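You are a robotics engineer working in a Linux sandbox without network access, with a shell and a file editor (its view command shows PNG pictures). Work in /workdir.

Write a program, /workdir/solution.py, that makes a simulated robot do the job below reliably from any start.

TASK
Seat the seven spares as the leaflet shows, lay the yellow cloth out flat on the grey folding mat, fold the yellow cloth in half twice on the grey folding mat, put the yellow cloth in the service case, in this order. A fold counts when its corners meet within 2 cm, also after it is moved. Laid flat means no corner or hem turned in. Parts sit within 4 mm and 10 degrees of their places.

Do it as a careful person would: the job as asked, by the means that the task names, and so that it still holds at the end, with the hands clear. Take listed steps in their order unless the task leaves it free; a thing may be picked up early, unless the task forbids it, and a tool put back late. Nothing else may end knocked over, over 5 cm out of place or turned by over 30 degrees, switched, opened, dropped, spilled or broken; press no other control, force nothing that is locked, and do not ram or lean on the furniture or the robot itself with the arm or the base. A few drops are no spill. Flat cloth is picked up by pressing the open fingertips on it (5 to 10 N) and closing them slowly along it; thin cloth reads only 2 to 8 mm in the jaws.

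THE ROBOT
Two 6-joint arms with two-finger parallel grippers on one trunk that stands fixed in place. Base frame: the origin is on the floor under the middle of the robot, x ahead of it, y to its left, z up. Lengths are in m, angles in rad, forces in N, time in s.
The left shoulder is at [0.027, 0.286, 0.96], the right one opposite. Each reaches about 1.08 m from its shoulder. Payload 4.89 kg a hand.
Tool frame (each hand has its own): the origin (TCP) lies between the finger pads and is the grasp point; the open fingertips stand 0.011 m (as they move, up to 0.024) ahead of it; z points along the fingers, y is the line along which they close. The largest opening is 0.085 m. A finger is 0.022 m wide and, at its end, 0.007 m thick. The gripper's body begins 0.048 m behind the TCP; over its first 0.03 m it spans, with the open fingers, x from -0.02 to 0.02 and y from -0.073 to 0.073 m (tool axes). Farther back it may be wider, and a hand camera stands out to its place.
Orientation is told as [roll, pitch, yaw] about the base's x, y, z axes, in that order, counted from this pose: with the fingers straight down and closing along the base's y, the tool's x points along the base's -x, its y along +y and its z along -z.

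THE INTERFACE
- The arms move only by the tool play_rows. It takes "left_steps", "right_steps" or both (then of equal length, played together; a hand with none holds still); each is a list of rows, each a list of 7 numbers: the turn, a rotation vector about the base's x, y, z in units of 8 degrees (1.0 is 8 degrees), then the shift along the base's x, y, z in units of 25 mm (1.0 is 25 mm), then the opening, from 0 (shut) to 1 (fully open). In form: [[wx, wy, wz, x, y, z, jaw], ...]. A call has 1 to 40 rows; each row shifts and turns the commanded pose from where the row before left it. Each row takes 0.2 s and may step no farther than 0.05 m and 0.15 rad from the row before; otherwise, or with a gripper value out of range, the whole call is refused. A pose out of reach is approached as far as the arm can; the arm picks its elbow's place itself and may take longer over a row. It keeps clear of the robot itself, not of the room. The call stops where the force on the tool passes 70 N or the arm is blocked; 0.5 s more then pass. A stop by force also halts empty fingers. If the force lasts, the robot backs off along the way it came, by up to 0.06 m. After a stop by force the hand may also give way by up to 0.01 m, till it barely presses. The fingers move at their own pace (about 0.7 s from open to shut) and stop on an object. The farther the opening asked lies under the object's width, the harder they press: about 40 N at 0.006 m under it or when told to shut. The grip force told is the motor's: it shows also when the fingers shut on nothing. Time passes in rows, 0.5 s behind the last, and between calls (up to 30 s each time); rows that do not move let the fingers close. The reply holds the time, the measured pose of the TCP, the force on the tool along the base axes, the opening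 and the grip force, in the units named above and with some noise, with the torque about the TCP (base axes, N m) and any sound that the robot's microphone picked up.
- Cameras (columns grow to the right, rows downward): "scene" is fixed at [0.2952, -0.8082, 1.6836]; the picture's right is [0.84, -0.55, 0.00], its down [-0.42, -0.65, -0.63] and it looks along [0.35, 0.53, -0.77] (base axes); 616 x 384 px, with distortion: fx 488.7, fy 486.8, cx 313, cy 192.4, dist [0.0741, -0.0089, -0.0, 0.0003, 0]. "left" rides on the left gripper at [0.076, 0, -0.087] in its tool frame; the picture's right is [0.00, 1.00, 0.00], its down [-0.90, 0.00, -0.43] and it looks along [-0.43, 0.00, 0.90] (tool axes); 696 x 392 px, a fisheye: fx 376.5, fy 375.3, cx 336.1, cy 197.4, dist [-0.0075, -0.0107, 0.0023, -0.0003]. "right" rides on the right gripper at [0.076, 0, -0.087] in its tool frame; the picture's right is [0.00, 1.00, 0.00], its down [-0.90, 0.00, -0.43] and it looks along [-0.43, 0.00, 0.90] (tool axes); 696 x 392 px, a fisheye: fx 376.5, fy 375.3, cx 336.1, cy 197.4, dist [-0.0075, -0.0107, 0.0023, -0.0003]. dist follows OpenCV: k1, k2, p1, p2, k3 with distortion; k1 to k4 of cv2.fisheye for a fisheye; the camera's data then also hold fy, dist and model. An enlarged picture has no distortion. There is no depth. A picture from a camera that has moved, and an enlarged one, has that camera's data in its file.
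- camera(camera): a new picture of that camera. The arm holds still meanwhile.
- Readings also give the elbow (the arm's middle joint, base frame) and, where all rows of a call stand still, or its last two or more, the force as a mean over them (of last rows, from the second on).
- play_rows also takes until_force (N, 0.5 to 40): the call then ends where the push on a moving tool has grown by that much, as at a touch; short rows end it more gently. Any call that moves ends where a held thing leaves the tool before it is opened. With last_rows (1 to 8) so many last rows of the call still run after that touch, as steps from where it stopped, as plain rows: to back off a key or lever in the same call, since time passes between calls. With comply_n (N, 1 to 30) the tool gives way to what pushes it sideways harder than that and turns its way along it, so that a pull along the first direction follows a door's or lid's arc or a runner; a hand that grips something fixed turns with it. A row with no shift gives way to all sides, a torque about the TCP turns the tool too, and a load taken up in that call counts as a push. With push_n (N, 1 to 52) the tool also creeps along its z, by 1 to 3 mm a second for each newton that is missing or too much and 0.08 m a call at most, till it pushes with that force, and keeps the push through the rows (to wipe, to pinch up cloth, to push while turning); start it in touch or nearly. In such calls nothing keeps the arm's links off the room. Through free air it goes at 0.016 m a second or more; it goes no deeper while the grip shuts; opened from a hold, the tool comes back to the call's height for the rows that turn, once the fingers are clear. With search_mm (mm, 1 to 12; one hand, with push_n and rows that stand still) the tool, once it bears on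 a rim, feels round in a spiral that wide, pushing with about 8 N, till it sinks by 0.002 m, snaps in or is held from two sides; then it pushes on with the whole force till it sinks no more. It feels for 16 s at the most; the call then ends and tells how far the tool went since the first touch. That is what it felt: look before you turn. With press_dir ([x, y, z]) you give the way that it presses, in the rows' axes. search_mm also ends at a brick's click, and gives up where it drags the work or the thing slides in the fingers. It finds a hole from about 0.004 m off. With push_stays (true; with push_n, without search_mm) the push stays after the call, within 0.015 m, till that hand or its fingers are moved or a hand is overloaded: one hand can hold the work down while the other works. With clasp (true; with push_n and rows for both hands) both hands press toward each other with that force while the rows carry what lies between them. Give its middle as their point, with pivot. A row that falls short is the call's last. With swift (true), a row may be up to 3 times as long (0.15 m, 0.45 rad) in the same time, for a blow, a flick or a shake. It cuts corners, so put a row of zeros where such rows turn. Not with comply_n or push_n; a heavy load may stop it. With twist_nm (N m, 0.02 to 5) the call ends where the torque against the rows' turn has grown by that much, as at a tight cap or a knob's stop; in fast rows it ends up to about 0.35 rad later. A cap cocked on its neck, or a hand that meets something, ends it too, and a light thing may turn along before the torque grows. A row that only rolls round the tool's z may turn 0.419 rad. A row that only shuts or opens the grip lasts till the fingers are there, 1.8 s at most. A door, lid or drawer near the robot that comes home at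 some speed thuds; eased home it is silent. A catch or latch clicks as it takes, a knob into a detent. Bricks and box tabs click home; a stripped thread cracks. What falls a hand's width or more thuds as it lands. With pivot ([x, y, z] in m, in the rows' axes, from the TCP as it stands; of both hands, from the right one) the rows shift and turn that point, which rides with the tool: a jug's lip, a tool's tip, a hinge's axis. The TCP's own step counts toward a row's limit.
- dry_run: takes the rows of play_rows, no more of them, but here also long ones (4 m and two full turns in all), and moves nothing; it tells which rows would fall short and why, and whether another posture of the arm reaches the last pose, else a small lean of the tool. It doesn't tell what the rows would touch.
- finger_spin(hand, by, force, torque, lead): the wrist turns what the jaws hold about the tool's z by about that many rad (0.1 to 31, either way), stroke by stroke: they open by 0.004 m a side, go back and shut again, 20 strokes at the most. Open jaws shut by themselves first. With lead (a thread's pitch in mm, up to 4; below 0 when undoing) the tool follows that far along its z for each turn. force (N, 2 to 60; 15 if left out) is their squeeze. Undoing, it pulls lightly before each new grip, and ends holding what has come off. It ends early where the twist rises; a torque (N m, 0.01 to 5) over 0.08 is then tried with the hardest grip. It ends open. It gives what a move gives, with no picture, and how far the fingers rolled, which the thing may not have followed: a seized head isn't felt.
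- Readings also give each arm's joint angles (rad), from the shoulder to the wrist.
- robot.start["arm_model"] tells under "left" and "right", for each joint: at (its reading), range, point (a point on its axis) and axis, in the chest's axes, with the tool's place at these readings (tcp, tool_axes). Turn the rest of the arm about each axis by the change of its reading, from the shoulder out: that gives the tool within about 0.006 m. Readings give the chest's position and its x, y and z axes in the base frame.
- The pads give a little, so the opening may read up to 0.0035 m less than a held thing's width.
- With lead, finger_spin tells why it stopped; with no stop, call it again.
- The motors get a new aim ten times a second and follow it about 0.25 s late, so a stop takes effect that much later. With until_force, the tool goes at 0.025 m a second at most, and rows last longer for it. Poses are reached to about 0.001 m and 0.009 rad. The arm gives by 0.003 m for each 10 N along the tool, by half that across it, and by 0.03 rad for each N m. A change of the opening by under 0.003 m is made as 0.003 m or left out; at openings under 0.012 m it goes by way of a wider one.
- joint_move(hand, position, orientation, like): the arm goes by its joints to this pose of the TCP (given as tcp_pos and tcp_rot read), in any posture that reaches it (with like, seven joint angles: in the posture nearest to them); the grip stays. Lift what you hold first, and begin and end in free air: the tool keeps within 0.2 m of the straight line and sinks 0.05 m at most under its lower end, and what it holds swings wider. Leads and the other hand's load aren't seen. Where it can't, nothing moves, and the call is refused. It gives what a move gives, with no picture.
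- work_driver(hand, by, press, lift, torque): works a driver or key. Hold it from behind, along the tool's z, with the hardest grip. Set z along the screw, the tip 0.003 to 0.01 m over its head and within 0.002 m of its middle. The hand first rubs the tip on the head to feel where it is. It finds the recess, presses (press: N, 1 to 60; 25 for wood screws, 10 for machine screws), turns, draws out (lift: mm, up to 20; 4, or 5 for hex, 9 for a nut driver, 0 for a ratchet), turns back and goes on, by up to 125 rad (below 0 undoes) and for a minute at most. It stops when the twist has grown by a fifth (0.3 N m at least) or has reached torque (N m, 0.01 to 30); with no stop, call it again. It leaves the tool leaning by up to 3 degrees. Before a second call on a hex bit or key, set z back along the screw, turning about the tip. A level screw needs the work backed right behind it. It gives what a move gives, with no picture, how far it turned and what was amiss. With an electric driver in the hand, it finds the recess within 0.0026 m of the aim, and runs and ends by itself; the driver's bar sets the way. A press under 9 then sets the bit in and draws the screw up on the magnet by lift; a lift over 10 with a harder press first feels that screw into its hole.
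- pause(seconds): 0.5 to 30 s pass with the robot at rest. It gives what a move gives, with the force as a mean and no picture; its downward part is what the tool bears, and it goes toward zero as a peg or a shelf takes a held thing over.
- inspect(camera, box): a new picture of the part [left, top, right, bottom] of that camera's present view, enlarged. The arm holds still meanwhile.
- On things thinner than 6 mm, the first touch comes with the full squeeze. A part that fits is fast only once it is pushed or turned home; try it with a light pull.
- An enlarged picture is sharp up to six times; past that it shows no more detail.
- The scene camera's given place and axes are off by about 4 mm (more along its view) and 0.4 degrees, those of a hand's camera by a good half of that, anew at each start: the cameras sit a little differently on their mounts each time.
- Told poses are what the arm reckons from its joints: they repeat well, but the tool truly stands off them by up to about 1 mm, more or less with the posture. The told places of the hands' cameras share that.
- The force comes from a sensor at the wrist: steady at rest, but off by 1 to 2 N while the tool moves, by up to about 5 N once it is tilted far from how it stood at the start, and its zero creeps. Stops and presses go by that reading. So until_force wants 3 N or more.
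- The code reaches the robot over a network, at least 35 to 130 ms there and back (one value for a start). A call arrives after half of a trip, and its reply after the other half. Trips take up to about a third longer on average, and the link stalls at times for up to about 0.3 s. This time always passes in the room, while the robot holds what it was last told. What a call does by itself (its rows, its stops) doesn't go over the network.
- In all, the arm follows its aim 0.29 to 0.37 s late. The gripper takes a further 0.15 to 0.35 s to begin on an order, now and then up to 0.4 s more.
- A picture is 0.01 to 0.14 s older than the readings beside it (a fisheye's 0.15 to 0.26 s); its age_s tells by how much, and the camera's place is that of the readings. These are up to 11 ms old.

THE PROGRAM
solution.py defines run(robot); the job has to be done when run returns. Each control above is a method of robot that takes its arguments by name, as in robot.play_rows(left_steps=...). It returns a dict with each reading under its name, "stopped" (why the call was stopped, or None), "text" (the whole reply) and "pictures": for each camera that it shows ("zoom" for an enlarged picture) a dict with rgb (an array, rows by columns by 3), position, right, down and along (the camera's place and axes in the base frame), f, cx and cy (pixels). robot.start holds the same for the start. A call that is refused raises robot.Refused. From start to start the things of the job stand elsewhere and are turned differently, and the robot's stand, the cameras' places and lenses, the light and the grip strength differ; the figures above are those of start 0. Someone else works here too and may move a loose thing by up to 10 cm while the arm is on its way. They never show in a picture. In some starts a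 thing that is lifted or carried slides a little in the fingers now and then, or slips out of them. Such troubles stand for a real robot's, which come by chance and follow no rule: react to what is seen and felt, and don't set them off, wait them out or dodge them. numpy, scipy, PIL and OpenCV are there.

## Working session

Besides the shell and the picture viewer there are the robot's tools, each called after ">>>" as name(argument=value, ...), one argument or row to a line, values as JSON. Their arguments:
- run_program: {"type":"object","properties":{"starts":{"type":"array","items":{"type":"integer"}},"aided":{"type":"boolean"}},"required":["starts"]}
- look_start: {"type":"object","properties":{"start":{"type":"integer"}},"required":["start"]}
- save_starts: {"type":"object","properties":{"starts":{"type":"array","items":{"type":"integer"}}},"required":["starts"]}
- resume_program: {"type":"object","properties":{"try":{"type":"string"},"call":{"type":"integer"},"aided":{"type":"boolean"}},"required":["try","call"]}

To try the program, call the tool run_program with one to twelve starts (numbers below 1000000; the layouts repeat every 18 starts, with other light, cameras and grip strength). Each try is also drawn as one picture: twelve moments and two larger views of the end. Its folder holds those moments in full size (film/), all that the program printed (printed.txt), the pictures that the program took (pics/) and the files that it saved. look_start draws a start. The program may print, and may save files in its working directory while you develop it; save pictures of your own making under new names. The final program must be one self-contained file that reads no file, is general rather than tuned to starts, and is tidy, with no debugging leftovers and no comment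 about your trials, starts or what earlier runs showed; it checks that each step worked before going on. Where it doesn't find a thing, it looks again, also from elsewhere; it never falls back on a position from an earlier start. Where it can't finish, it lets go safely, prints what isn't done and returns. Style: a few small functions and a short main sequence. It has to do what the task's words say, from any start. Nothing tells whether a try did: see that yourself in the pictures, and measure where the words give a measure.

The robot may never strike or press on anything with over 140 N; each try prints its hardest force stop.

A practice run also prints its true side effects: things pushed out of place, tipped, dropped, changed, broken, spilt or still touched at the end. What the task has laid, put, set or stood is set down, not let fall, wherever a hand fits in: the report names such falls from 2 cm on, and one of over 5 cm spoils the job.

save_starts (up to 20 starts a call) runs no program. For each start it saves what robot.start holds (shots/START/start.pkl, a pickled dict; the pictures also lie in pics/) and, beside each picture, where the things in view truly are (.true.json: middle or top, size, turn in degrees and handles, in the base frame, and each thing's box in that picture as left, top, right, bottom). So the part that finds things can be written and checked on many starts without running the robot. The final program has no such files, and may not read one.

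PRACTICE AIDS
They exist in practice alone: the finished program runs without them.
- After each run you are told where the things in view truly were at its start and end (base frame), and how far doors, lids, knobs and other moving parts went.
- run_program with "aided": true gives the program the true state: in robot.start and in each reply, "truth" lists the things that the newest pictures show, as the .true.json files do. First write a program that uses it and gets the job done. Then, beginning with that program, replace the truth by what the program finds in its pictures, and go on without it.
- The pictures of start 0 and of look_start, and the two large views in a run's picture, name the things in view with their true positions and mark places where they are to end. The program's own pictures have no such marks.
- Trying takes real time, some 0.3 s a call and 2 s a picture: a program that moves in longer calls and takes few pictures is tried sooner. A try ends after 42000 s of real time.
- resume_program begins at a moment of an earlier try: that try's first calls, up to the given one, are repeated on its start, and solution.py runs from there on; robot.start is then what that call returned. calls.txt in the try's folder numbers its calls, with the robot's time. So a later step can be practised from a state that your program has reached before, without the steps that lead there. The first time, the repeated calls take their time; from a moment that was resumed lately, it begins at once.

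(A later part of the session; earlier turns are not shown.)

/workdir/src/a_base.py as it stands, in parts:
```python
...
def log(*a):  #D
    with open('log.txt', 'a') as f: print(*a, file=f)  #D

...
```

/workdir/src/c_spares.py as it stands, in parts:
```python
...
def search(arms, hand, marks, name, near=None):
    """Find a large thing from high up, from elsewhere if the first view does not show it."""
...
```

>>> run_program(
  starts=[56,57,58,59,61,67,68,72,73,74,79,86],
  aided=true,
)

```text
start 56: the program ran to its end; ended at 652 s after 367 calls; force stops 0; side effects: none; picture: runs/098_start56/film.png
truly, at the start (base frame, m): oil bottle middle [0.721, -0.407, 0.782], turned 119.0 degrees; grease pot middle [0.813, -0.306, 0.762], turned 61.0 degrees; filter cartridge middle [0.666, -0.455, 0.764], turned -89.0 degrees; spare relay middle [0.461, -0.425, 0.762], turned 104.0 degrees; shock absorber middle [0.487, -0.337, 0.77], turned 34.0 degrees; suction cup middle [0.615, -0.368, 0.761], turned 58.0 degrees; suction cup middle [0.552, -0.362, 0.761], turned -19.0 degrees; yellow cloth middle [0.602, 0.428, 0.756], its own corners [[0.614, 0.514, 0.741], [0.58, 0.437, 0.741], [0.576, 0.295, 0.743], [0.517, 0.453, 0.744]], 29% lying open; grey folding mat top [0.638, 0.143, 0.742], turned -90.0 degrees; case top [0.561, -0.15, 0.744], turned -90.0 degrees; service case middle [0.62, -0.15, 0.752], turned -90.0 degrees
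truly, at the end (base frame, m): oil bottle middle [0.721, -0.407, 0.782], turned 119.0 degrees; grease pot middle [0.813, -0.306, 0.762], turned 61.0 degrees; filter cartridge middle [0.666, -0.455, 0.764], turned -89.0 degrees; spare relay middle [0.461, -0.425, 0.762], turned 104.0 degrees; shock absorber middle [0.487, -0.337, 0.77], turned 34.0 degrees; suction cup middle [0.615, -0.368, 0.761], turned 58.0 degrees; suction cup middle [0.552, -0.362, 0.761], turned -19.0 degrees; yellow cloth middle [0.61, 0.27, 0.75], its own corners [[0.594, 0.453, 0.753], [0.574, 0.193, 0.76], [0.628, 0.198, 0.743], [0.64, 0.233, 0.747]], 37% lying open; grey folding mat top [0.638, 0.143, 0.742], turned -90.0 degrees; case top [0.561, -0.15, 0.744], turned -90.0 degrees; yellow plug middle [0.612, 0.814, 0.747], turned -90.0 degrees
not done: the cloth could not be laid flat

start 57: the program ran to its end; ended at 531 s after 271 calls; force stops 0; side effects: none; picture: runs/098_start57/film.png
truly, at the start (base frame, m): oil bottle middle [0.897, -0.367, 0.782], turned -72.0 degrees; grease pot middle [0.801, -0.446, 0.762], turned -34.0 degrees; filter cartridge middle [0.823, -0.366, 0.764], turned 146.0 degrees; spare relay middle [0.675, -0.389, 0.762], turned -39.0 degrees; shock absorber middle [0.879, -0.519, 0.77], turned 53.0 degrees; suction cup middle [0.674, -0.519, 0.761], turned -158.0 degrees; suction cup middle [0.975, -0.364, 0.761], turned 104.0 degrees; yellow cloth middle [0.827, 0.386, 0.758], its own corners [[0.811, 0.461, 0.741], [0.803, 0.382, 0.743], [0.812, 0.254, 0.743], [0.818, 0.41, 0.8]], 20% lying open; grey folding mat top [0.788, 0.093, 0.742], turned -90.0 degrees; case top [0.711, -0.2, 0.744], turned -90.0 degrees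; service case middle [0.77, -0.2, 0.752], turned -90.0 degrees
truly, at the end (base frame, m): oil bottle middle [0.897, -0.367, 0.782], turned -72.0 degrees; grease pot middle [0.801, -0.446, 0.762], turned -34.0 degrees; filter cartridge middle [0.823, -0.366, 0.764], turned 146.0 degrees; spare relay middle [0.675, -0.389, 0.762], turned -39.0 degrees; shock absorber middle [0.879, -0.519, 0.77], turned 53.0 degrees; suction cup middle [0.674, -0.519, 0.761], turned -158.0 degrees; suction cup middle [0.975, -0.364, 0.761], turned 104.0 degrees; yellow cloth middle [0.712, -0.163, 0.753], its own corners [[0.691, -0.048, 0.745], [0.803, -0.147, 0.745], [0.791, -0.148, 0.749], [0.685, -0.05, 0.747]], 34% lying open; grey folding mat top [0.788, 0.093, 0.742], turned -90.0 degrees; case top [0.711, -0.2, 0.744], turned -90.0 degrees; yellow plug middle [0.762, 0.764, 0.747], turned -90.0 degrees; service case middle [0.77, -0.2, 0.752], turned -90.0 degrees
not done: the cloth could not be folded and stowed

start 58: the program ran to its end; ended at 419 s after 226 calls; force stops 0; side effects: none; picture: runs/098_start58/film.png
truly, at the start (base frame, m): oil bottle middle [0.587, -0.482, 0.782], turned -54.0 degrees; grease pot middle [0.892, -0.469, 0.762], turned 78.0 degrees; filter cartridge middle [0.785, -0.481, 0.764], turned -173.0 degrees; spare relay middle [0.793, -0.647, 0.762], turned -53.0 degrees; shock absorber middle [0.735, -0.557, 0.77], turned -1.0 degrees; suction cup middle [0.668, -0.473, 0.761], turned 156.0 degrees; suction cup middle [0.657, -0.666, 0.761], turned 96.0 degrees; yellow cloth middle [0.782, 0.294, 0.756], its own corners [[0.778, 0.376, 0.741], [0.751, 0.291, 0.742], [0.762, 0.162, 0.743], [0.717,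 0.314, 0.746]], 24% lying open; grey folding mat top [0.738, -0.007, 0.742], turned -90.0 degrees; case top [0.661, -0.3, 0.744], turned -90.0 degrees; service case middle [0.72, -0.3, 0.752], turned -90.0 degrees
truly, at the end (base frame, m): oil bottle middle [0.587, -0.482, 0.782], turned -54.0 degrees; grease pot middle [0.892, -0.469, 0.762], turned 78.0 degrees; filter cartridge middle [0.785, -0.481, 0.764], turned -173.0 degrees; spare relay middle [0.793, -0.647, 0.762], turned -53.0 degrees; shock absorber middle [0.735, -0.557, 0.77], turned -1.0 degrees; suction cup middle [0.668, -0.473, 0.761], turned 156.0 degrees; suction cup middle [0.657, -0.666, 0.761], turned 96.0 degrees; yellow cloth middle [0.676, -0.003, 0.748], its own corners [[0.778, -0.023, 0.755], [0.724, 0.082, 0.744], [0.726, 0.081, 0.743], [0.758, -0.028, 0.743]], 32% lying open; grey folding mat top [0.738, -0.007, 0.742], turned -90.0 degrees; case top [0.661, -0.3, 0.744], turned -90.0 degrees; yellow plug middle [0.712, 0.664, 0.747], turned -90.0 degrees
not done: the cloth could not be folded and stowed

start 59: the program ran to its end; ended at 467 s after 244 calls; force stops 0; side effects: none; picture: runs/098_start59/film.png
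truly, at the start (base frame, m): oil bottle middle [0.745, -0.353, 0.782], turned -79.0 degrees; grease pot middle [0.556, -0.467, 0.762], turned -44.0 degrees; filter cartridge middle [0.623, -0.359, 0.764], turned -164.0 degrees; spare relay middle [0.72, -0.419, 0.762], turned -159.0 degrees; shock absorber middle [0.656, -0.448, 0.77], turned -2.0 degrees; suction cup middle [0.812, -0.382, 0.761], turned -62.0 degrees; suction cup middle [0.687, -0.347, 0.761], turned 118.0 degrees; yellow cloth middle [0.692, 0.316, 0.759], its own corners [[0.726, 0.387, 0.741], [0.675, 0.313, 0.742], [0.617, 0.207, 0.743], [0.639, 0.377, 0.745]], 27% lying open; grey folding mat top [0.688, 0.093, 0.742], turned -90.0 degrees; case top [0.611, -0.2, 0.744], turned -90.0 degrees; service case middle [0.67, -0.2, 0.752], turned -90.0 degrees
truly, at the end (base frame, m): oil bottle middle [0.745, -0.353, 0.782], turned -79.0 degrees; grease pot middle [0.556, -0.467, 0.762], turned -44.0 degrees; filter cartridge middle [0.623, -0.359, 0.764], turned -164.0 degrees; spare relay middle [0.72, -0.419, 0.762], turned -159.0 degrees; shock absorber middle [0.656, -0.448, 0.77], turned -2.0 degrees; suction cup middle [0.812, -0.382, 0.761], turned -62.0 degrees; suction cup middle [0.687, -0.347, 0.761], turned 118.0 degrees; yellow cloth middle [0.609, -0.218, 0.752], its own corners [[0.667, -0.159, 0.745], [0.667, -0.155, 0.751], [0.68, -0.155, 0.748], [0.678, -0.161, 0.747]], 24% lying open; grey folding mat top [0.688, 0.093, 0.742], turned -90.0 degrees; case top [0.611, -0.2, 0.744], turned -90.0 degrees; yellow plug middle [0.662, 0.764, 0.747], turned -90.0 degrees; service case middle [0.67, -0.2, 0.752], turned -90.0 degrees
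not done: the cloth could not be folded and stowed

start 61: the program ran to its end; ended at 440 s after 227 calls; force stops 0; side effects: none; picture: runs/098_start61/film.png
truly, at the start (base frame, m): oil bottle middle [0.706, -0.586, 0.782], turned 12.0 degrees; grease pot middle [0.834, -0.428, 0.762], turned 146.0 degrees; filter cartridge middle [0.678, -0.408, 0.764], turned -180.0 degrees; spare relay middle [0.714, -0.457, 0.762], turned 127.0 degrees; shock absorber middle [0.579, -0.393, 0.77], turned -14.0 degrees; suction cup middle [0.63, -0.455, 0.761], turned 70.0 degrees; suction cup middle [0.784, -0.562, 0.761], turned -161.0 degrees; yellow cloth middle [0.682, 0.306, 0.756], its own corners [[0.669, 0.399, 0.741], [0.664, 0.311, 0.741], [0.666, 0.165, 0.743], [0.779, 0.339, 0.741]], 31% lying open; grey folding mat top [0.738, 0.043, 0.742], turned -90.0 degrees; case top [0.661, -0.25, 0.744], turned -90.0 degrees; service case middle [0.72, -0.25, 0.752], turned -90.0 degrees
truly, at the end (base frame, m): oil bottle middle [0.706, -0.586, 0.782], turned 12.0 degrees; grease pot middle [0.834, -0.428, 0.762], turned 146.0 degrees; filter cartridge middle [0.678, -0.408, 0.764], turned -180.0 degrees; spare relay middle [0.714, -0.457, 0.762], turned 127.0 degrees; shock absorber middle [0.579, -0.393, 0.77], turned -14.0 degrees; suction cup middle [0.63, -0.455, 0.761], turned 70.0 degrees; suction cup middle [0.784, -0.562, 0.761], turned -161.0 degrees; yellow cloth middle [0.669, -0.26, 0.75], its own corners [[0.738, -0.204, 0.751], [0.741, -0.2, 0.75], [0.741, -0.202, 0.748], [0.724, -0.189, 0.747]], 27% lying open; grey folding mat top [0.738, 0.043, 0.742], turned -90.0 degrees; case top [0.661, -0.25, 0.744],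 turned -90.0 degrees; yellow plug middle [0.712, 0.714, 0.747], turned -90.0 degrees; service case middle [0.72, -0.25, 0.752], turned -90.0 degrees
not done: the cloth could not be folded and stowed

start 67: the program ran to its end; ended at 460 s after 238 calls; force stops 0; side effects: none; picture: runs/098_start67/film.png
truly, at the start (base frame, m): oil bottle middle [0.629, -0.302, 0.782], turned 110.0 degrees; grease pot middle [0.757, -0.445, 0.762], turned -88.0 degrees; filter cartridge middle [0.938, -0.156, 0.764], turned -130.0 degrees; spare relay middle [0.847, -0.306, 0.762], turned -53.0 degrees; shock absorber middle [0.693, -0.402, 0.77], turned -120.0 degrees; suction cup middle [0.921, -0.241, 0.761], turned -131.0 degrees; suction cup middle [0.77, -0.298, 0.761], turned 11.0 degrees; yellow cloth middle [0.667, 0.476, 0.757], its own corners [[0.698, 0.539, 0.741], [0.663, 0.471, 0.741], [0.618, 0.352, 0.748], [0.591, 0.523, 0.741]], 27% lying open; grey folding mat top [0.738, 0.193, 0.742], turned -90.0 degrees; case top [0.661, -0.1, 0.744], turned -90.0 degrees; service case middle [0.72, -0.1, 0.752], turned -90.0 degrees
truly, at the end (base frame, m): oil bottle middle [0.629, -0.302, 0.782], turned 110.0 degrees; grease pot middle [0.757, -0.445, 0.762], turned -88.0 degrees; filter cartridge middle [0.938, -0.156, 0.764], turned -130.0 degrees; spare relay middle [0.847, -0.306, 0.762], turned -53.0 degrees; shock absorber middle [0.693, -0.402, 0.77], turned -120.0 degrees; suction cup middle [0.921, -0.241, 0.761], turned -131.0 degrees; suction cup middle [0.77, -0.298, 0.761], turned 11.0 degrees; yellow cloth middle [0.662, -0.115, 0.749], its own corners [[0.721, -0.049, 0.751], [0.733, -0.061, 0.748], [0.74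, -0.059, 0.745], [0.734, -0.064, 0.745]], 27% lying open; grey folding mat top [0.738, 0.193, 0.742], turned -90.0 degrees; case top [0.661, -0.1, 0.744], turned -90.0 degrees; yellow plug middle [0.712, 0.864, 0.747], turned -90.0 degrees; service case middle [0.72, -0.1, 0.752], turned -90.0 degrees
not done: the cloth could not be folded and stowed

start 68: the program ran to its end; ended at 663 s after 356 calls; force stops 0; side effects: none; picture: runs/098_start68/film.png
truly, at the start (base frame, m): oil bottle middle [0.74, -0.381, 0.782], turned -55.0 degrees; grease pot middle [0.772, -0.297, 0.762], turned 154.0 degrees; filter cartridge middle [0.901, -0.245, 0.764], turned 14.0 degrees; spare relay middle [0.696, -0.284, 0.762], turned 16.0 degrees; shock absorber middle [0.582, -0.279, 0.77], turned -59.0 degrees; suction cup middle [0.528, -0.294, 0.761], turned 20.0 degrees; suction cup middle [0.531, -0.45, 0.761], turned 20.0 degrees; yellow cloth middle [0.675, 0.438, 0.757], its own corners [[0.701, 0.497, 0.741], [0.661, 0.436, 0.742], [0.589, 0.335, 0.743], [0.711, 0.442, 0.769]], 20% lying open; grey folding mat top [0.688, 0.193, 0.742], turned -90.0 degrees; case top [0.611, -0.1, 0.744], turned -90.0 degrees; service case middle [0.67, -0.1, 0.752], turned -90.0 degrees
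truly, at the end (base frame, m): oil bottle middle [0.74, -0.381, 0.782], turned -55.0 degrees; grease pot middle [0.772, -0.297, 0.762], turned 154.0 degrees; filter cartridge middle [0.901, -0.245, 0.764], turned 14.0 degrees; spare relay middle [0.696, -0.284, 0.762], turned 16.0 degrees; shock absorber middle [0.674, -0.296, 0.75], turned -157.0 degrees; suction cup middle [0.528, -0.294, 0.761], turned 20.0 degrees; suction cup middle [0.531, -0.45, 0.761], turned 20.0 degrees; yellow cloth middle [0.709, 0.192, 0.747], its own corners [[0.734, 0.078, 0.743], [0.806, 0.296, 0.743], [0.576, 0.316, 0.743], [0.61, 0.053, 0.743]], 71% lying open; grey folding mat top [0.688, 0.193, 0.742], turned -90.0 degrees; case top [0.611, -0.1, 0.744], turned -90.0 degrees; service case middle [0.67, -0.1, 0.752], turned -90.0 degrees; leaflet middle [1.043, -0.052, 0.873], turned -88.0 degrees
not done: the cloth could not be laid flat

start 72: the program ran to its end; ended at 659 s after 335 calls; force stops 0; side effects: none; picture: runs/098_start72/film.png
truly, at the start (base frame, m): oil bottle middle [0.934, -0.503, 0.782], turned -118.0 degrees; grease pot middle [0.675, -0.454, 0.762], turned -106.0 degrees; filter cartridge middle [0.686, -0.575, 0.764], turned 101.0 degrees; spare relay middle [0.744, -0.593, 0.762], turned -172.0 degrees; shock absorber middle [0.751, -0.52, 0.77], turned -180.0 degrees; suction cup middle [0.637, -0.559, 0.761], turned 163.0 degrees; suction cup middle [0.776, -0.453, 0.761], turned 144.0 degrees; yellow cloth middle [0.683, 0.315, 0.757], its own corners [[0.713, 0.378, 0.741], [0.668, 0.319, 0.741], [0.639, 0.185, 0.741], [0.685, 0.328, 0.776]], 21% lying open; grey folding mat top [0.688, -0.007, 0.742], turned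 -90.0 degrees; case top [0.611, -0.3, 0.744], turned -90.0 degrees; service case middle [0.67, -0.3, 0.752], turned -90.0 degrees; leaflet middle [1.011, -0.241, 0.873], turned -93.0 degrees
truly, at the end (base frame, m): oil bottle middle [0.934, -0.503, 0.782], turned -118.0 degrees; grease pot middle [0.675, -0.454, 0.762], turned -106.0 degrees; filter cartridge middle [0.686, -0.575, 0.764], turned 101.0 degrees; spare relay middle [0.744, -0.593, 0.762], turned -172.0 degrees; shock absorber middle [0.751, -0.52, 0.77], turned -180.0 degrees; suction cup middle [0.637, -0.559, 0.761], turned 163.0 degrees; suction cup middle [0.776, -0.453, 0.761], turned 144.0 degrees; yellow cloth middle [0.684, -0.015, 0.744], its own corners [[0.539, 0.116, 0.743], [0.81, 0.116, 0.743], [0.829, -0.14, 0.747], [0.559, -0.151, 0.752]], 99% lying open; grey folding mat top [0.688, -0.007, 0.742], turned -90.0 degrees; case top [0.611, -0.3, 0.744], turned -90.0 degrees; service case middle [0.67, -0.3, 0.752], turned -90.0 degrees; leaflet middle [1.011, -0.241, 0.873], turned -93.0 degrees
not done: the cloth could not be laid flat

start 73: the program ran to its end; ended at 710 s after 368 calls; force stops 0; side effects: none; picture: runs/098_start73/film.png
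truly, at the start (base frame, m): oil bottle middle [0.94, -0.318, 0.782], turned -106.0 degrees; grease pot middle [0.653, -0.298, 0.762], turned 153.0 degrees; filter cartridge middle [0.619, -0.382, 0.764], turned -80.0 degrees; spare relay middle [0.674, -0.489, 0.762], turned -115.0 degrees; shock absorber middle [0.721, -0.434, 0.77], turned 25.0 degrees; suction cup middle [0.855, -0.425, 0.761], turned -136.0 degrees; suction cup middle [0.769, -0.311, 0.761], turned -42.0 degrees; yellow cloth middle [0.759, 0.424, 0.756], its own corners [[0.757, 0.506, 0.741], [0.727, 0.438, 0.742], [0.779, 0.29, 0.743], [0.815, 0.422, 0.741]], 22% lying open; grey folding mat top [0.788, 0.143, 0.742], turned -90.0 degrees; case top [0.711, -0.15, 0.744], turned -90.0 degrees; service case middle [0.77, -0.15, 0.752], turned -90.0 degrees
truly, at the end (base frame, m): oil bottle middle [0.94, -0.318, 0.782], turned -106.0 degrees; grease pot middle [0.653, -0.298, 0.762], turned 153.0 degrees; filter cartridge middle [0.619, -0.382, 0.764], turned -80.0 degrees; spare relay middle [0.674, -0.489, 0.762], turned -115.0 degrees; shock absorber middle [0.721, -0.434, 0.77], turned 25.0 degrees; suction cup middle [0.855, -0.425, 0.761], turned -136.0 degrees; suction cup middle [0.769, -0.311, 0.761], turned -42.0 degrees; yellow cloth middle [0.775, 0.142, 0.743], its own corners [[0.913, 0.279, 0.743], [0.911, 0.008, 0.75], [0.638, 0.003, 0.747], [0.638, 0.276, 0.749]], 100% lying open; grey folding mat top [0.788, 0.143, 0.742], turned -90.0 degrees; case top [0.711, -0.15, 0.744], turned -90.0 degrees; service case middle [0.77, -0.15, 0.752], turned -90.0 degrees; leaflet middle [1.109, -0.19, 0.873], turned -98.0 degrees
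not done: the cloth could not be laid flat

start 74: the program ran to its end; ended at 637 s after 354 calls; force stops 0; side effects: none; picture: runs/098_start74/film.png
truly, at the start (base frame, m): oil bottle middle [0.721, -0.407, 0.782], turned 119.0 degrees; grease pot middle [0.813, -0.306, 0.762], turned 61.0 degrees; filter cartridge middle [0.666, -0.454, 0.764], turned -89.0 degrees; spare relay middle [0.462, -0.425, 0.762], turned 104.0 degrees; shock absorber middle [0.487, -0.337, 0.77], turned 34.0 degrees; suction cup middle [0.615, -0.368, 0.761], turned 58.0 degrees; suction cup middle [0.552, -0.362, 0.761], turned -19.0 degrees; yellow cloth middle [0.602, 0.429, 0.756], its own corners [[0.614, 0.514, 0.741], [0.58, 0.437, 0.741], [0.576, 0.295, 0.743], [0.517, 0.454, 0.744]], 29% lying open; grey folding mat top [0.638, 0.143, 0.742], turned -90.0 degrees; case top [0.561, -0.15, 0.744], turned -90.0 degrees; service case middle [0.62, -0.15, 0.752], turned -90.0 degrees; leaflet middle [0.997, -0.173, 0.873], turned -91.0 degrees
truly, at the end (base frame, m): oil bottle middle [0.721, -0.407, 0.782], turned 119.0 degrees; grease pot middle [0.813, -0.306, 0.762], turned 61.0 degrees; filter cartridge middle [0.666, -0.454, 0.764], turned -89.0 degrees; spare relay middle [0.462, -0.425, 0.762], turned 104.0 degrees; shock absorber middle [0.487, -0.337, 0.77], turned 34.0 degrees; suction cup middle [0.615, -0.368, 0.761], turned 58.0 degrees; suction cup middle [0.552, -0.362, 0.761], turned -19.0 degrees; yellow cloth middle [0.624, 0.141, 0.743], its own corners [[0.486, 0.004, 0.744], [0.752, 0.008, 0.75], [0.76, 0.274, 0.751], [0.497, 0.267, 0.758]], 98% lying open; grey folding mat top [0.638, 0.143, 0.742], turned -90.0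 degrees; case top [0.561, -0.15, 0.744], turned -90.0 degrees; service case middle [0.62, -0.15, 0.752], turned -90.0 degrees; leaflet middle [0.997, -0.173, 0.873], turned -91.0 degrees
not done: the cloth could not be laid flat

start 79: the program ran to its end; ended at 539 s after 280 calls; force stops 0; side effects: none; picture: runs/098_start79/film.png
truly, at the start (base frame, m): oil bottle middle [0.706, -0.586, 0.782], turned 12.0 degrees; grease pot middle [0.834, -0.428, 0.762], turned 146.0 degrees; filter cartridge middle [0.678, -0.408, 0.764], turned -180.0 degrees; spare relay middle [0.714, -0.457, 0.762], turned 127.0 degrees; shock absorber middle [0.579, -0.393, 0.77], turned -14.0 degrees; suction cup middle [0.63, -0.455, 0.761], turned 70.0 degrees; suction cup middle [0.784, -0.562, 0.761], turned -161.0 degrees; yellow cloth middle [0.682, 0.306, 0.756], its own corners [[0.669, 0.399, 0.741], [0.664, 0.311, 0.741], [0.666, 0.165, 0.743], [0.779, 0.339, 0.741]], 31% lying open; grey folding mat top [0.738, 0.043, 0.742], turned -90.0 degrees; case top [0.661, -0.25, 0.744], turned -90.0 degrees; service case middle [0.72, -0.25, 0.752], turned -90.0 degrees
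truly, at the end (base frame, m): oil bottle middle [0.706, -0.586, 0.782], turned 12.0 degrees; grease pot middle [0.834, -0.428, 0.762], turned 146.0 degrees; filter cartridge middle [0.678, -0.408, 0.764], turned -180.0 degrees; spare relay middle [0.714, -0.457, 0.762], turned 127.0 degrees; shock absorber middle [0.579, -0.393, 0.77], turned -14.0 degrees; suction cup middle [0.63, -0.455, 0.761], turned 70.0 degrees; suction cup middle [0.784, -0.562, 0.761], turned -161.0 degrees; yellow cloth middle [0.656, -0.25, 0.749], its own corners [[0.73, -0.201, 0.752], [0.73, -0.199, 0.75], [0.711, -0.176, 0.757], [0.705, -0.173, 0.745]], 28% lying open; grey folding mat top [0.738, 0.043, 0.742], turned -90.0 degrees; case top [0.661, -0.25, 0.744], turned -90.0 degrees; yellow plug middle [0.712, 0.714, 0.747], turned -90.0 degrees; service case middle [0.72, -0.25, 0.752], turned -90.0 degrees
not done: the cloth could not be folded and stowed

start 86: the program ran to its end; ended at 637 s after 351 calls; force stops 0; side effects: none; picture: runs/098_start86/film.png
truly, at the start (base frame, m): oil bottle middle [0.74, -0.381, 0.782], turned -55.0 degrees; grease pot middle [0.772, -0.297, 0.762], turned 154.0 degrees; filter cartridge middle [0.901, -0.245, 0.764], turned 14.0 degrees; spare relay middle [0.696, -0.284, 0.762], turned 16.0 degrees; shock absorber middle [0.582, -0.279, 0.77], turned -59.0 degrees; suction cup middle [0.528, -0.294, 0.761], turned 20.0 degrees; suction cup middle [0.531, -0.45, 0.761], turned 20.0 degrees; yellow cloth middle [0.675, 0.438, 0.757], its own corners [[0.701, 0.497, 0.741], [0.661, 0.436, 0.742], [0.589, 0.335, 0.743], [0.711, 0.442, 0.769]], 20% lying open; grey folding mat top [0.688, 0.193, 0.742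], turned -90.0 degrees; case top [0.611, -0.1, 0.744], turned -90.0 degrees; service case middle [0.67, -0.1, 0.752], turned -90.0 degrees
truly, at the end (base frame, m): oil bottle middle [0.74, -0.381, 0.782], turned -55.0 degrees; grease pot middle [0.772, -0.297, 0.762], turned 154.0 degrees; filter cartridge middle [0.901, -0.245, 0.764], turned 14.0 degrees; spare relay middle [0.696, -0.284, 0.762], turned 16.0 degrees; shock absorber middle [0.582, -0.279, 0.77], turned -59.0 degrees; suction cup middle [0.528, -0.294, 0.761], turned 20.0 degrees; suction cup middle [0.531, -0.45, 0.761], turned 20.0 degrees; yellow cloth middle [0.58, 0.191, 0.743], its own corners [[0.459, 0.328, 0.725], [0.453, 0.062, 0.736], [0.64, 0.056, 0.745], [0.667, 0.326, 0.747]], 86% lying open; grey folding mat top [0.688, 0.193, 0.742], turned -90.0 degrees; case top [0.611, -0.1, 0.744], turned -90.0 degrees; service case middle [0.67, -0.1, 0.752], turned -90.0 degrees
not done: the cloth could not be laid flat
```

```bash
cd /workdir; cat > dev/story.sh <<'E'
#!/bin/bash
# one-line story per start
for d in runs/$1_start*; do echo "== $d"; grep -E "^(FLAT|FOLD|STOW|SMOOTH|not done)|GAPS|laid +left|trailed|overhang|faces +(left|right)|visit|STOPPED|SHORT|Traceback" $d/log.txt | python3 -c "
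import sys,re
o=''
for l in sys.stdin:
    l=l.rstrip()
    if 'laid ' in l: o+='LAY(%s:%s) '%(l.split()[0],l.split()[1].split('(')[0])
    elif 'trailed' in l: o+='trail '
    elif 'overhang' in l: o+='oh'+l.split('overhang ')[1].replace(' ','')+' '
    elif ' faces ' in l: o+='w%.1f '%(1000*float(re.search(r'w=([\d.]+)',l).group(1)))
    elif 'visit' in l: o+='v%s '%l.split(']')[1].split()[1]
    elif 'GAPS' in l:
        if o.rstrip().split(' ')[-1].startswith(('SMOOTH','FLAT','FOLD','STOW')): o+=re.sub(r' +',' ',re.sub(r'2d.*z','z',l.replace('GAPS','')))+'\n   '
    elif 'STOPPED' in l: o+='STOP(%s) '%l.split()[1]
    elif 'SHORT' in l: o+='SHORT(%s) '%l.split()[1]
    else: o+=l.split()[0]+':'+(l.split()[-2] if l[0]!='n' else '')+' '
print('   '+o)"; done
E
chmod +x dev/story.sh; dev/story.sh 098; python3 dev/stack.py 098
```

```text
== runs/098_start56
   trail LAY(85:134s) oh[13,12] w1.6 w1.6 LAY(109:181s) v59 v11 v6 SMOOTH:141  [270, 257, 276, 255, 385, 363] z [0. 1. 0. 0.] 1.0
   oh[8,12] SHORT(150) SHORT(150) SHORT(151) SHORT(151) oh[13,16] SHORT(160) SHORT(160) SHORT(161) SHORT(161) oh[16,18] SHORT(170) SHORT(170) SHORT(171) SHORT(171) STOP(184) LAY(197:339s) v55 v43 v39 v56 v8 v5 SMOOTH:246  [220, 260, 276, 256, 352, 363] z [15. 0. 3. 18.] 0.9
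   oh[12,12] SHORT(255) SHORT(255) SHORT(256) SHORT(256) oh[16,16] SHORT(265) SHORT(265) SHORT(266) SHORT(266) oh[16,16] SHORT(275) SHORT(275) SHORT(276) SHORT(276) STOP(289) trail LAY(not:done) 
== runs/098_start57
   trail trail LAY(95:162s) oh[6,10] oh[14,14] w1.7 w2.3 LAY(127:218s) v23 STOP(137) SHORT(137) v8 SMOOTH:156  [273, 268, 272, 268, 387, 378] z [4. 0. 4. 1.] 0.99
   oh[12,11] w1.7 w1.7 LAY(174:323s) v5 SMOOTH:194  [272, 272, 276, 271, 389, 383] z [5. 2. 3. 0.] 1.0
   FLAT:194  [272, 272, 276, 271, 389, 383] z [5. 2. 3. 0.] 1.0
   FOLD1:208  [272, 272, 5, 2, 272, 272] z [4. 1. 6. 5.] 0.53
   STOP(234) SHORT(234) FOLD2:247  [30, 12, 29, 9, 6, 38] z [3. 0. 8. 4.] 0.26
   STOW:268  [149, 144, 13, 7, 141, 153] z [2. 2. 6. 4.] 0.34
   not: 
== runs/098_start58
   trail LAY(75:126s) oh[14,2] oh[16,12] w8.1 w1.6 LAY(107:180s) v27 v9 SMOOTH:132  [274, 270, 276, 270, 384, 387] z [2. 1. 3. 0.] 0.99
   oh[9,9] w1.6 w1.6 LAY(150:265s) SMOOTH:158  [275, 272, 277, 274, 389, 387] z [1. 1. 0. 1.] 1.0
   FLAT:158  [275, 272, 277, 274, 389, 387] z [1. 1. 0. 1.] 1.0
   FOLD1:172  [4, 5, 277, 276, 280, 273] z [0. 2. 1. 0.] 0.5
   FOLD2:207  [119, 114, 2, 24, 117, 115] z [12. 1. 0. 0.] 0.32
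   STOW:223  [119, 114, 2, 24, 117, 115] z [12. 1. 0. 0.] 0.32
   not: 
== runs/098_start59
   trail LAY(75:124s) oh[7,7] oh[17,15] w1.5 w1.5 LAY(107:181s) v24 v5 v7 SMOOTH:138  [270, 262, 274, 259, 386, 367] z [0. 3. 0. 0.] 1.0
   oh[10,12] w1.5 w1.5 LAY(156:278s) v21 SMOOTH:171  [271, 272, 276, 269, 388, 382] z [3. 0. 6. 6.] 1.0
   FLAT:171  [271, 272, 276, 269, 388, 382] z [3. 0. 6. 6.] 1.0
   FOLD1:185  [271, 273, 7, 10, 277, 267] z [9. 2. 0. 0.] 0.51
   FOLD2:220  [8, 7, 15, 14, 18, 13] z [0. 7. 4. 3.] 0.26
   STOW:241  [7, 6, 13, 11, 14, 13] z [2. 8. 5. 4.] 0.24
   not: 
== runs/098_start61
   trail LAY(75:132s) oh[7,11] oh[16,18] w10.0 w1.9 LAY(107:186s) v8 SMOOTH:125  [274, 271, 274, 274, 388, 385] z [0. 0. 0. 5.] 1.0
   oh[11,12] w1.5 w1.5 LAY(143:256s) SMOOTH:151  [277, 273, 274, 273, 388, 388] z [0. 0. 7. 0.] 1.0
   FLAT:151  [277, 273, 274, 273, 388, 388] z [0. 0. 7. 0.] 1.0
   FOLD1:165  [2, 2, 274, 275, 273, 276] z [2. 0. 0. 1.] 0.51
   FOLD2:203  [4, 16, 3, 13, 5, 16] z [7. 6. 4. 1.] 0.27
   STOW:224  [5, 21, 3, 21, 5, 20] z [8. 7. 5. 4.] 0.27
   not: 
== runs/098_start67
   trail LAY(75:120s) oh[11,11] w1.5 w1.5 LAY(99:164s) v38 v8 v6 v5 SMOOTH:139  [269, 272, 275, 265, 381, 383] z [7. 3. 0. 0.] 1.0
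   oh[11,11] w1.5 w1.5 LAY(157:285s) SMOOTH:165  [273, 273, 276, 268, 387, 384] z [1. 0. 1. 2.] 1.0
   FLAT:165  [273, 273, 276, 268, 387, 384] z [1. 0. 1. 2.] 1.0
   FOLD1:179  [271, 274, 8, 5, 278, 267] z [1. 2. 0. 0.] 0.5
   FOLD2:214  [18, 12, 8, 19, 19, 5] z [3. 3. 0. 0.] 0.26
   STOW:235  [17, 8, 8, 21, 22, 4] z [8. 5. 2. 2.] 0.27
   not: 
== runs/098_start68
   trail LAY(75:129s) oh[6,8] oh[14,15] SHORT(98) SHORT(98) SHORT(99) SHORT(99) oh[16,16] SHORT(108) SHORT(108) SHORT(109) SHORT(109) LAY(130:223s) oh[8,5] oh[16,14] SHORT(153) SHORT(153) SHORT(154) SHORT(154) oh[20,17] SHORT(163) SHORT(163) SHORT(164) SHORT(164) LAY(186:321s) v26 v85 v28 v26 v37 v167 v6 v6 v13 v23 v12 SMOOTH:289  [242, 61, 160, 57, 82, 210] z [13. -2. 8. 2.] 0.41
   SHORT(298) trail LAY(320:590s) STOP(335) STOP(342) LAY(354:659s) LAY(not:done) 
== runs/098_start72
   trail trail trail trail LAY(148:273s) trail LAY(178:346s) STOP(195) LAY(196:383s) trail trail trail trail LAY(302:596s) oh[6,4] oh[11,12] w2.1 w2.1 LAY(334:656s) LAY(not:done) 
== runs/098_start73
   trail trail trail trail trail LAY(158:286s) oh[13,9] w1.7 w1.7 LAY(182:334s) v8 v8 SMOOTH:211  [267, 262, 267, 274, 376, 381] z [ 0. 8. 11. 6.] 0.99
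   oh[16,16] w0.0 w2.0 oh[13,18] w0.0 w2.0 oh[12,18] w0.0 w1.7 LAY(288:522s) v39 v41 STOP(301) SHORT(301) v45 v76 v49 v9 v17 v6 v9 SMOOTH:349  [273, 262, 222, 215, 348, 343] z [ 5. 0. 17. 8.] 0.9
   oh[12,9] w1.7 w1.7 LAY(367:707s) LAY(not:done) 
== runs/098_start74
   trail LAY(75:127s) oh[14,-1] oh[16,8] w1.5 w1.5 LAY(107:186s) v14 v41 v9 v6 SMOOTH:143  [273, 271, 256, 269, 384, 372] z [1. 3. 0. 9.] 0.98
   oh[-1,-1] oh[6,12] oh[10,16] w1.5 w1.5 LAY(177:320s) v33 SMOOTH:192  [274, 255, 276, 254, 388, 360] z [0. 0. 0. 0.] 0.98
   oh[0,6] oh[9,15] SHORT(209) SHORT(209) SHORT(210) SHORT(210) oh[13,17] SHORT(219) SHORT(219) SHORT(220) SHORT(220) STOP(232) LAY(274:488s) oh[2,12] oh[9,15] w1.5 w1.5 LAY(306:542s) v17 v32 SMOOTH:327  [258, 258, 259, 261, 383, 350] z [0. 0. 0. 0.] 0.98
   oh[3,0] oh[10,12] w1.5 w1.5 LAY(353:634s) LAY(not:done) 
== runs/098_start79
   trail LAY(75:131s) LAY(95:172s) oh[5,12] oh[18,17] w3.0 w1.9 LAY(127:233s) v37 v20 SMOOTH:152  [273, 275, 267, 278, 388, 384] z [0. 6. 0. 0.] 0.99
   oh[-1,11] oh[10,16] w1.5 w1.9 LAY(178:326s) v9 v7 SMOOTH:203  [276, 269, 268, 278, 383, 388] z [ 0. 0. 11. 0.] 1.0
   FLAT:203  [276, 269, 268, 278, 383, 388] z [ 0. 0. 11. 0.] 1.0
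   FOLD1:217  [2, 5, 272, 276, 272, 276] z [7. 5. 0. 2.] 0.5
   STOP(236) FOLD2:256  [7, 13, 24, 16, 18, 23] z [ 7. 7. 11. 0.] 0.28
   STOW:277  [3, 14, 31, 38, 32, 36] z [ 9. 7. 14. 2.] 0.28
   not: 
== runs/098_start86
   STOP(65) trail trail trail LAY(129:234s) oh[12,9] SHORT(144) SHORT(144) SHORT(145) SHORT(145) oh[18,15] SHORT(154) SHORT(154) SHORT(155) SHORT(155) oh[18,17] SHORT(164) SHORT(164) SHORT(165) SHORT(165) STOP(181) LAY(193:342s) oh[12,10] SHORT(208) SHORT(208) SHORT(209) SHORT(209) oh[15,15] SHORT(218) SHORT(218) SHORT(219) SHORT(219) oh[16,16] SHORT(228) SHORT(228) SHORT(229) SHORT(229) STOP(242) STOP(251) LAY(266:462s) v28 v62 v43 v40 v61 STOP(292) SHORT(292) v7 v10 v6 SMOOTH:321  [267, 271, 186, 215, 330, 341] z [1. 6. 2. 4.] 0.87
   oh[12,20] SHORT(330) SHORT(330) SHORT(331) SHORT(331) oh[14,20] SHORT(340) SHORT(340) SHORT(341) SHORT(341) oh[14,20] SHORT(350) SHORT(350) SHORT(351) SHORT(351) LAY(not:done) 
098_start57 flat z {'nl': 2, 'nr': 3, 'fl': 5, 'fr': 0}
   f1  left top-bot [-2  0] z 4 5   right top-bot [1 0] z 1 6
   FOLD2 L1(-22,  8,z 4) L2(-12,  8,z 3) L3( 12, -8,z 0) L4(-10,  6,z 8) max 38 (38)
   STOW  L1(-62, 48,z 2) L2(-56, 50,z 0) L3( 56,-50,z 0) L4( 44,-50,z 4) max 152 (152)
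098_start58 flat z {'nl': 1, 'nr': 1, 'fl': 1, 'fr': 0}
   f1  left top-bot [2 4] z 0 1   right top-bot [-1  3] z 0 2
   FOLD2 L1(-42,106,z 0) L2(-10, -2,z 0) L3( 10,  2,z12) L4(-44,108,z 1) max 118 (118)
   STOW  L1(-42,106,z-2) L2(-10, -2,z-2) L3( 10,  2,z10) L4(-44,108,z-1) max 118 (118)
098_start59 flat z {'nl': 6, 'nr': 0, 'fl': 6, 'fr': 3}
   f1  left top-bot [-1  4] z 0 9   right top-bot [-2  6] z 0 2
   FOLD2 L1(-15, -2,z 0) L2( -1, -4,z 3) L3(  1,  4,z 4) L4(-13,  0,z 7) max 17 (17)
   STOW  L1(-12, -1,z 0) L2( -1, -3,z 2) L3(  1,  3,z 3) L4(-12,  3,z 6) max 13 (13)
098_start61 flat z {'nl': 0, 'nr': 0, 'fl': 7, 'fr': 0}
   f1  left top-bot [1 2] z 0 1   right top-bot [1 1] z 0 2
   FOLD2 L1(-15,  4,z 1) L2(  0, -1,z 4) L3(  0,  1,z 6) L4( -4,  0,z 7) max 16 (15)
   STOW  L1(-17, 12,z 2) L2(  0, -1,z 3) L3(  0,  1,z 5) L4( -3, -3,z 6) max 21 (21)
098_start67 flat z {'nl': 1, 'nr': 0, 'fl': 2, 'fr': 1}
   f1  left top-bot [-2  4] z 0 1   right top-bot [-2  7] z 0 2
   FOLD2 L1(-16,  6,z 3) L2( -2, -6,z 0) L3(  2,  6,z 0) L4(  0, -2,z 3) max 19 (19)
   STOW  L1(-16, 12,z 6) L2( -3, -2,z 0) L3(  3,  2,z 0) L4( -4,  0,z 3) max 22 (21)
098_start79 flat z {'nl': 0, 'nr': 0, 'fl': 11, 'fr': 0}
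   f1  left top-bot [1 4] z 0 2   right top-bot [1 0] z 5 7
   FOLD2 L1(-11,  2,z 0) L2( -8,  9,z11) L3(  8, -9,z 7) L4(  2, -5,z 7) max 24 (24)
   STOW  L1(-16, 14,z 0) L2(-10, 12,z12) L3( 10,-12,z 5) L4( 10,-14,z 7) max 38 (37)
```

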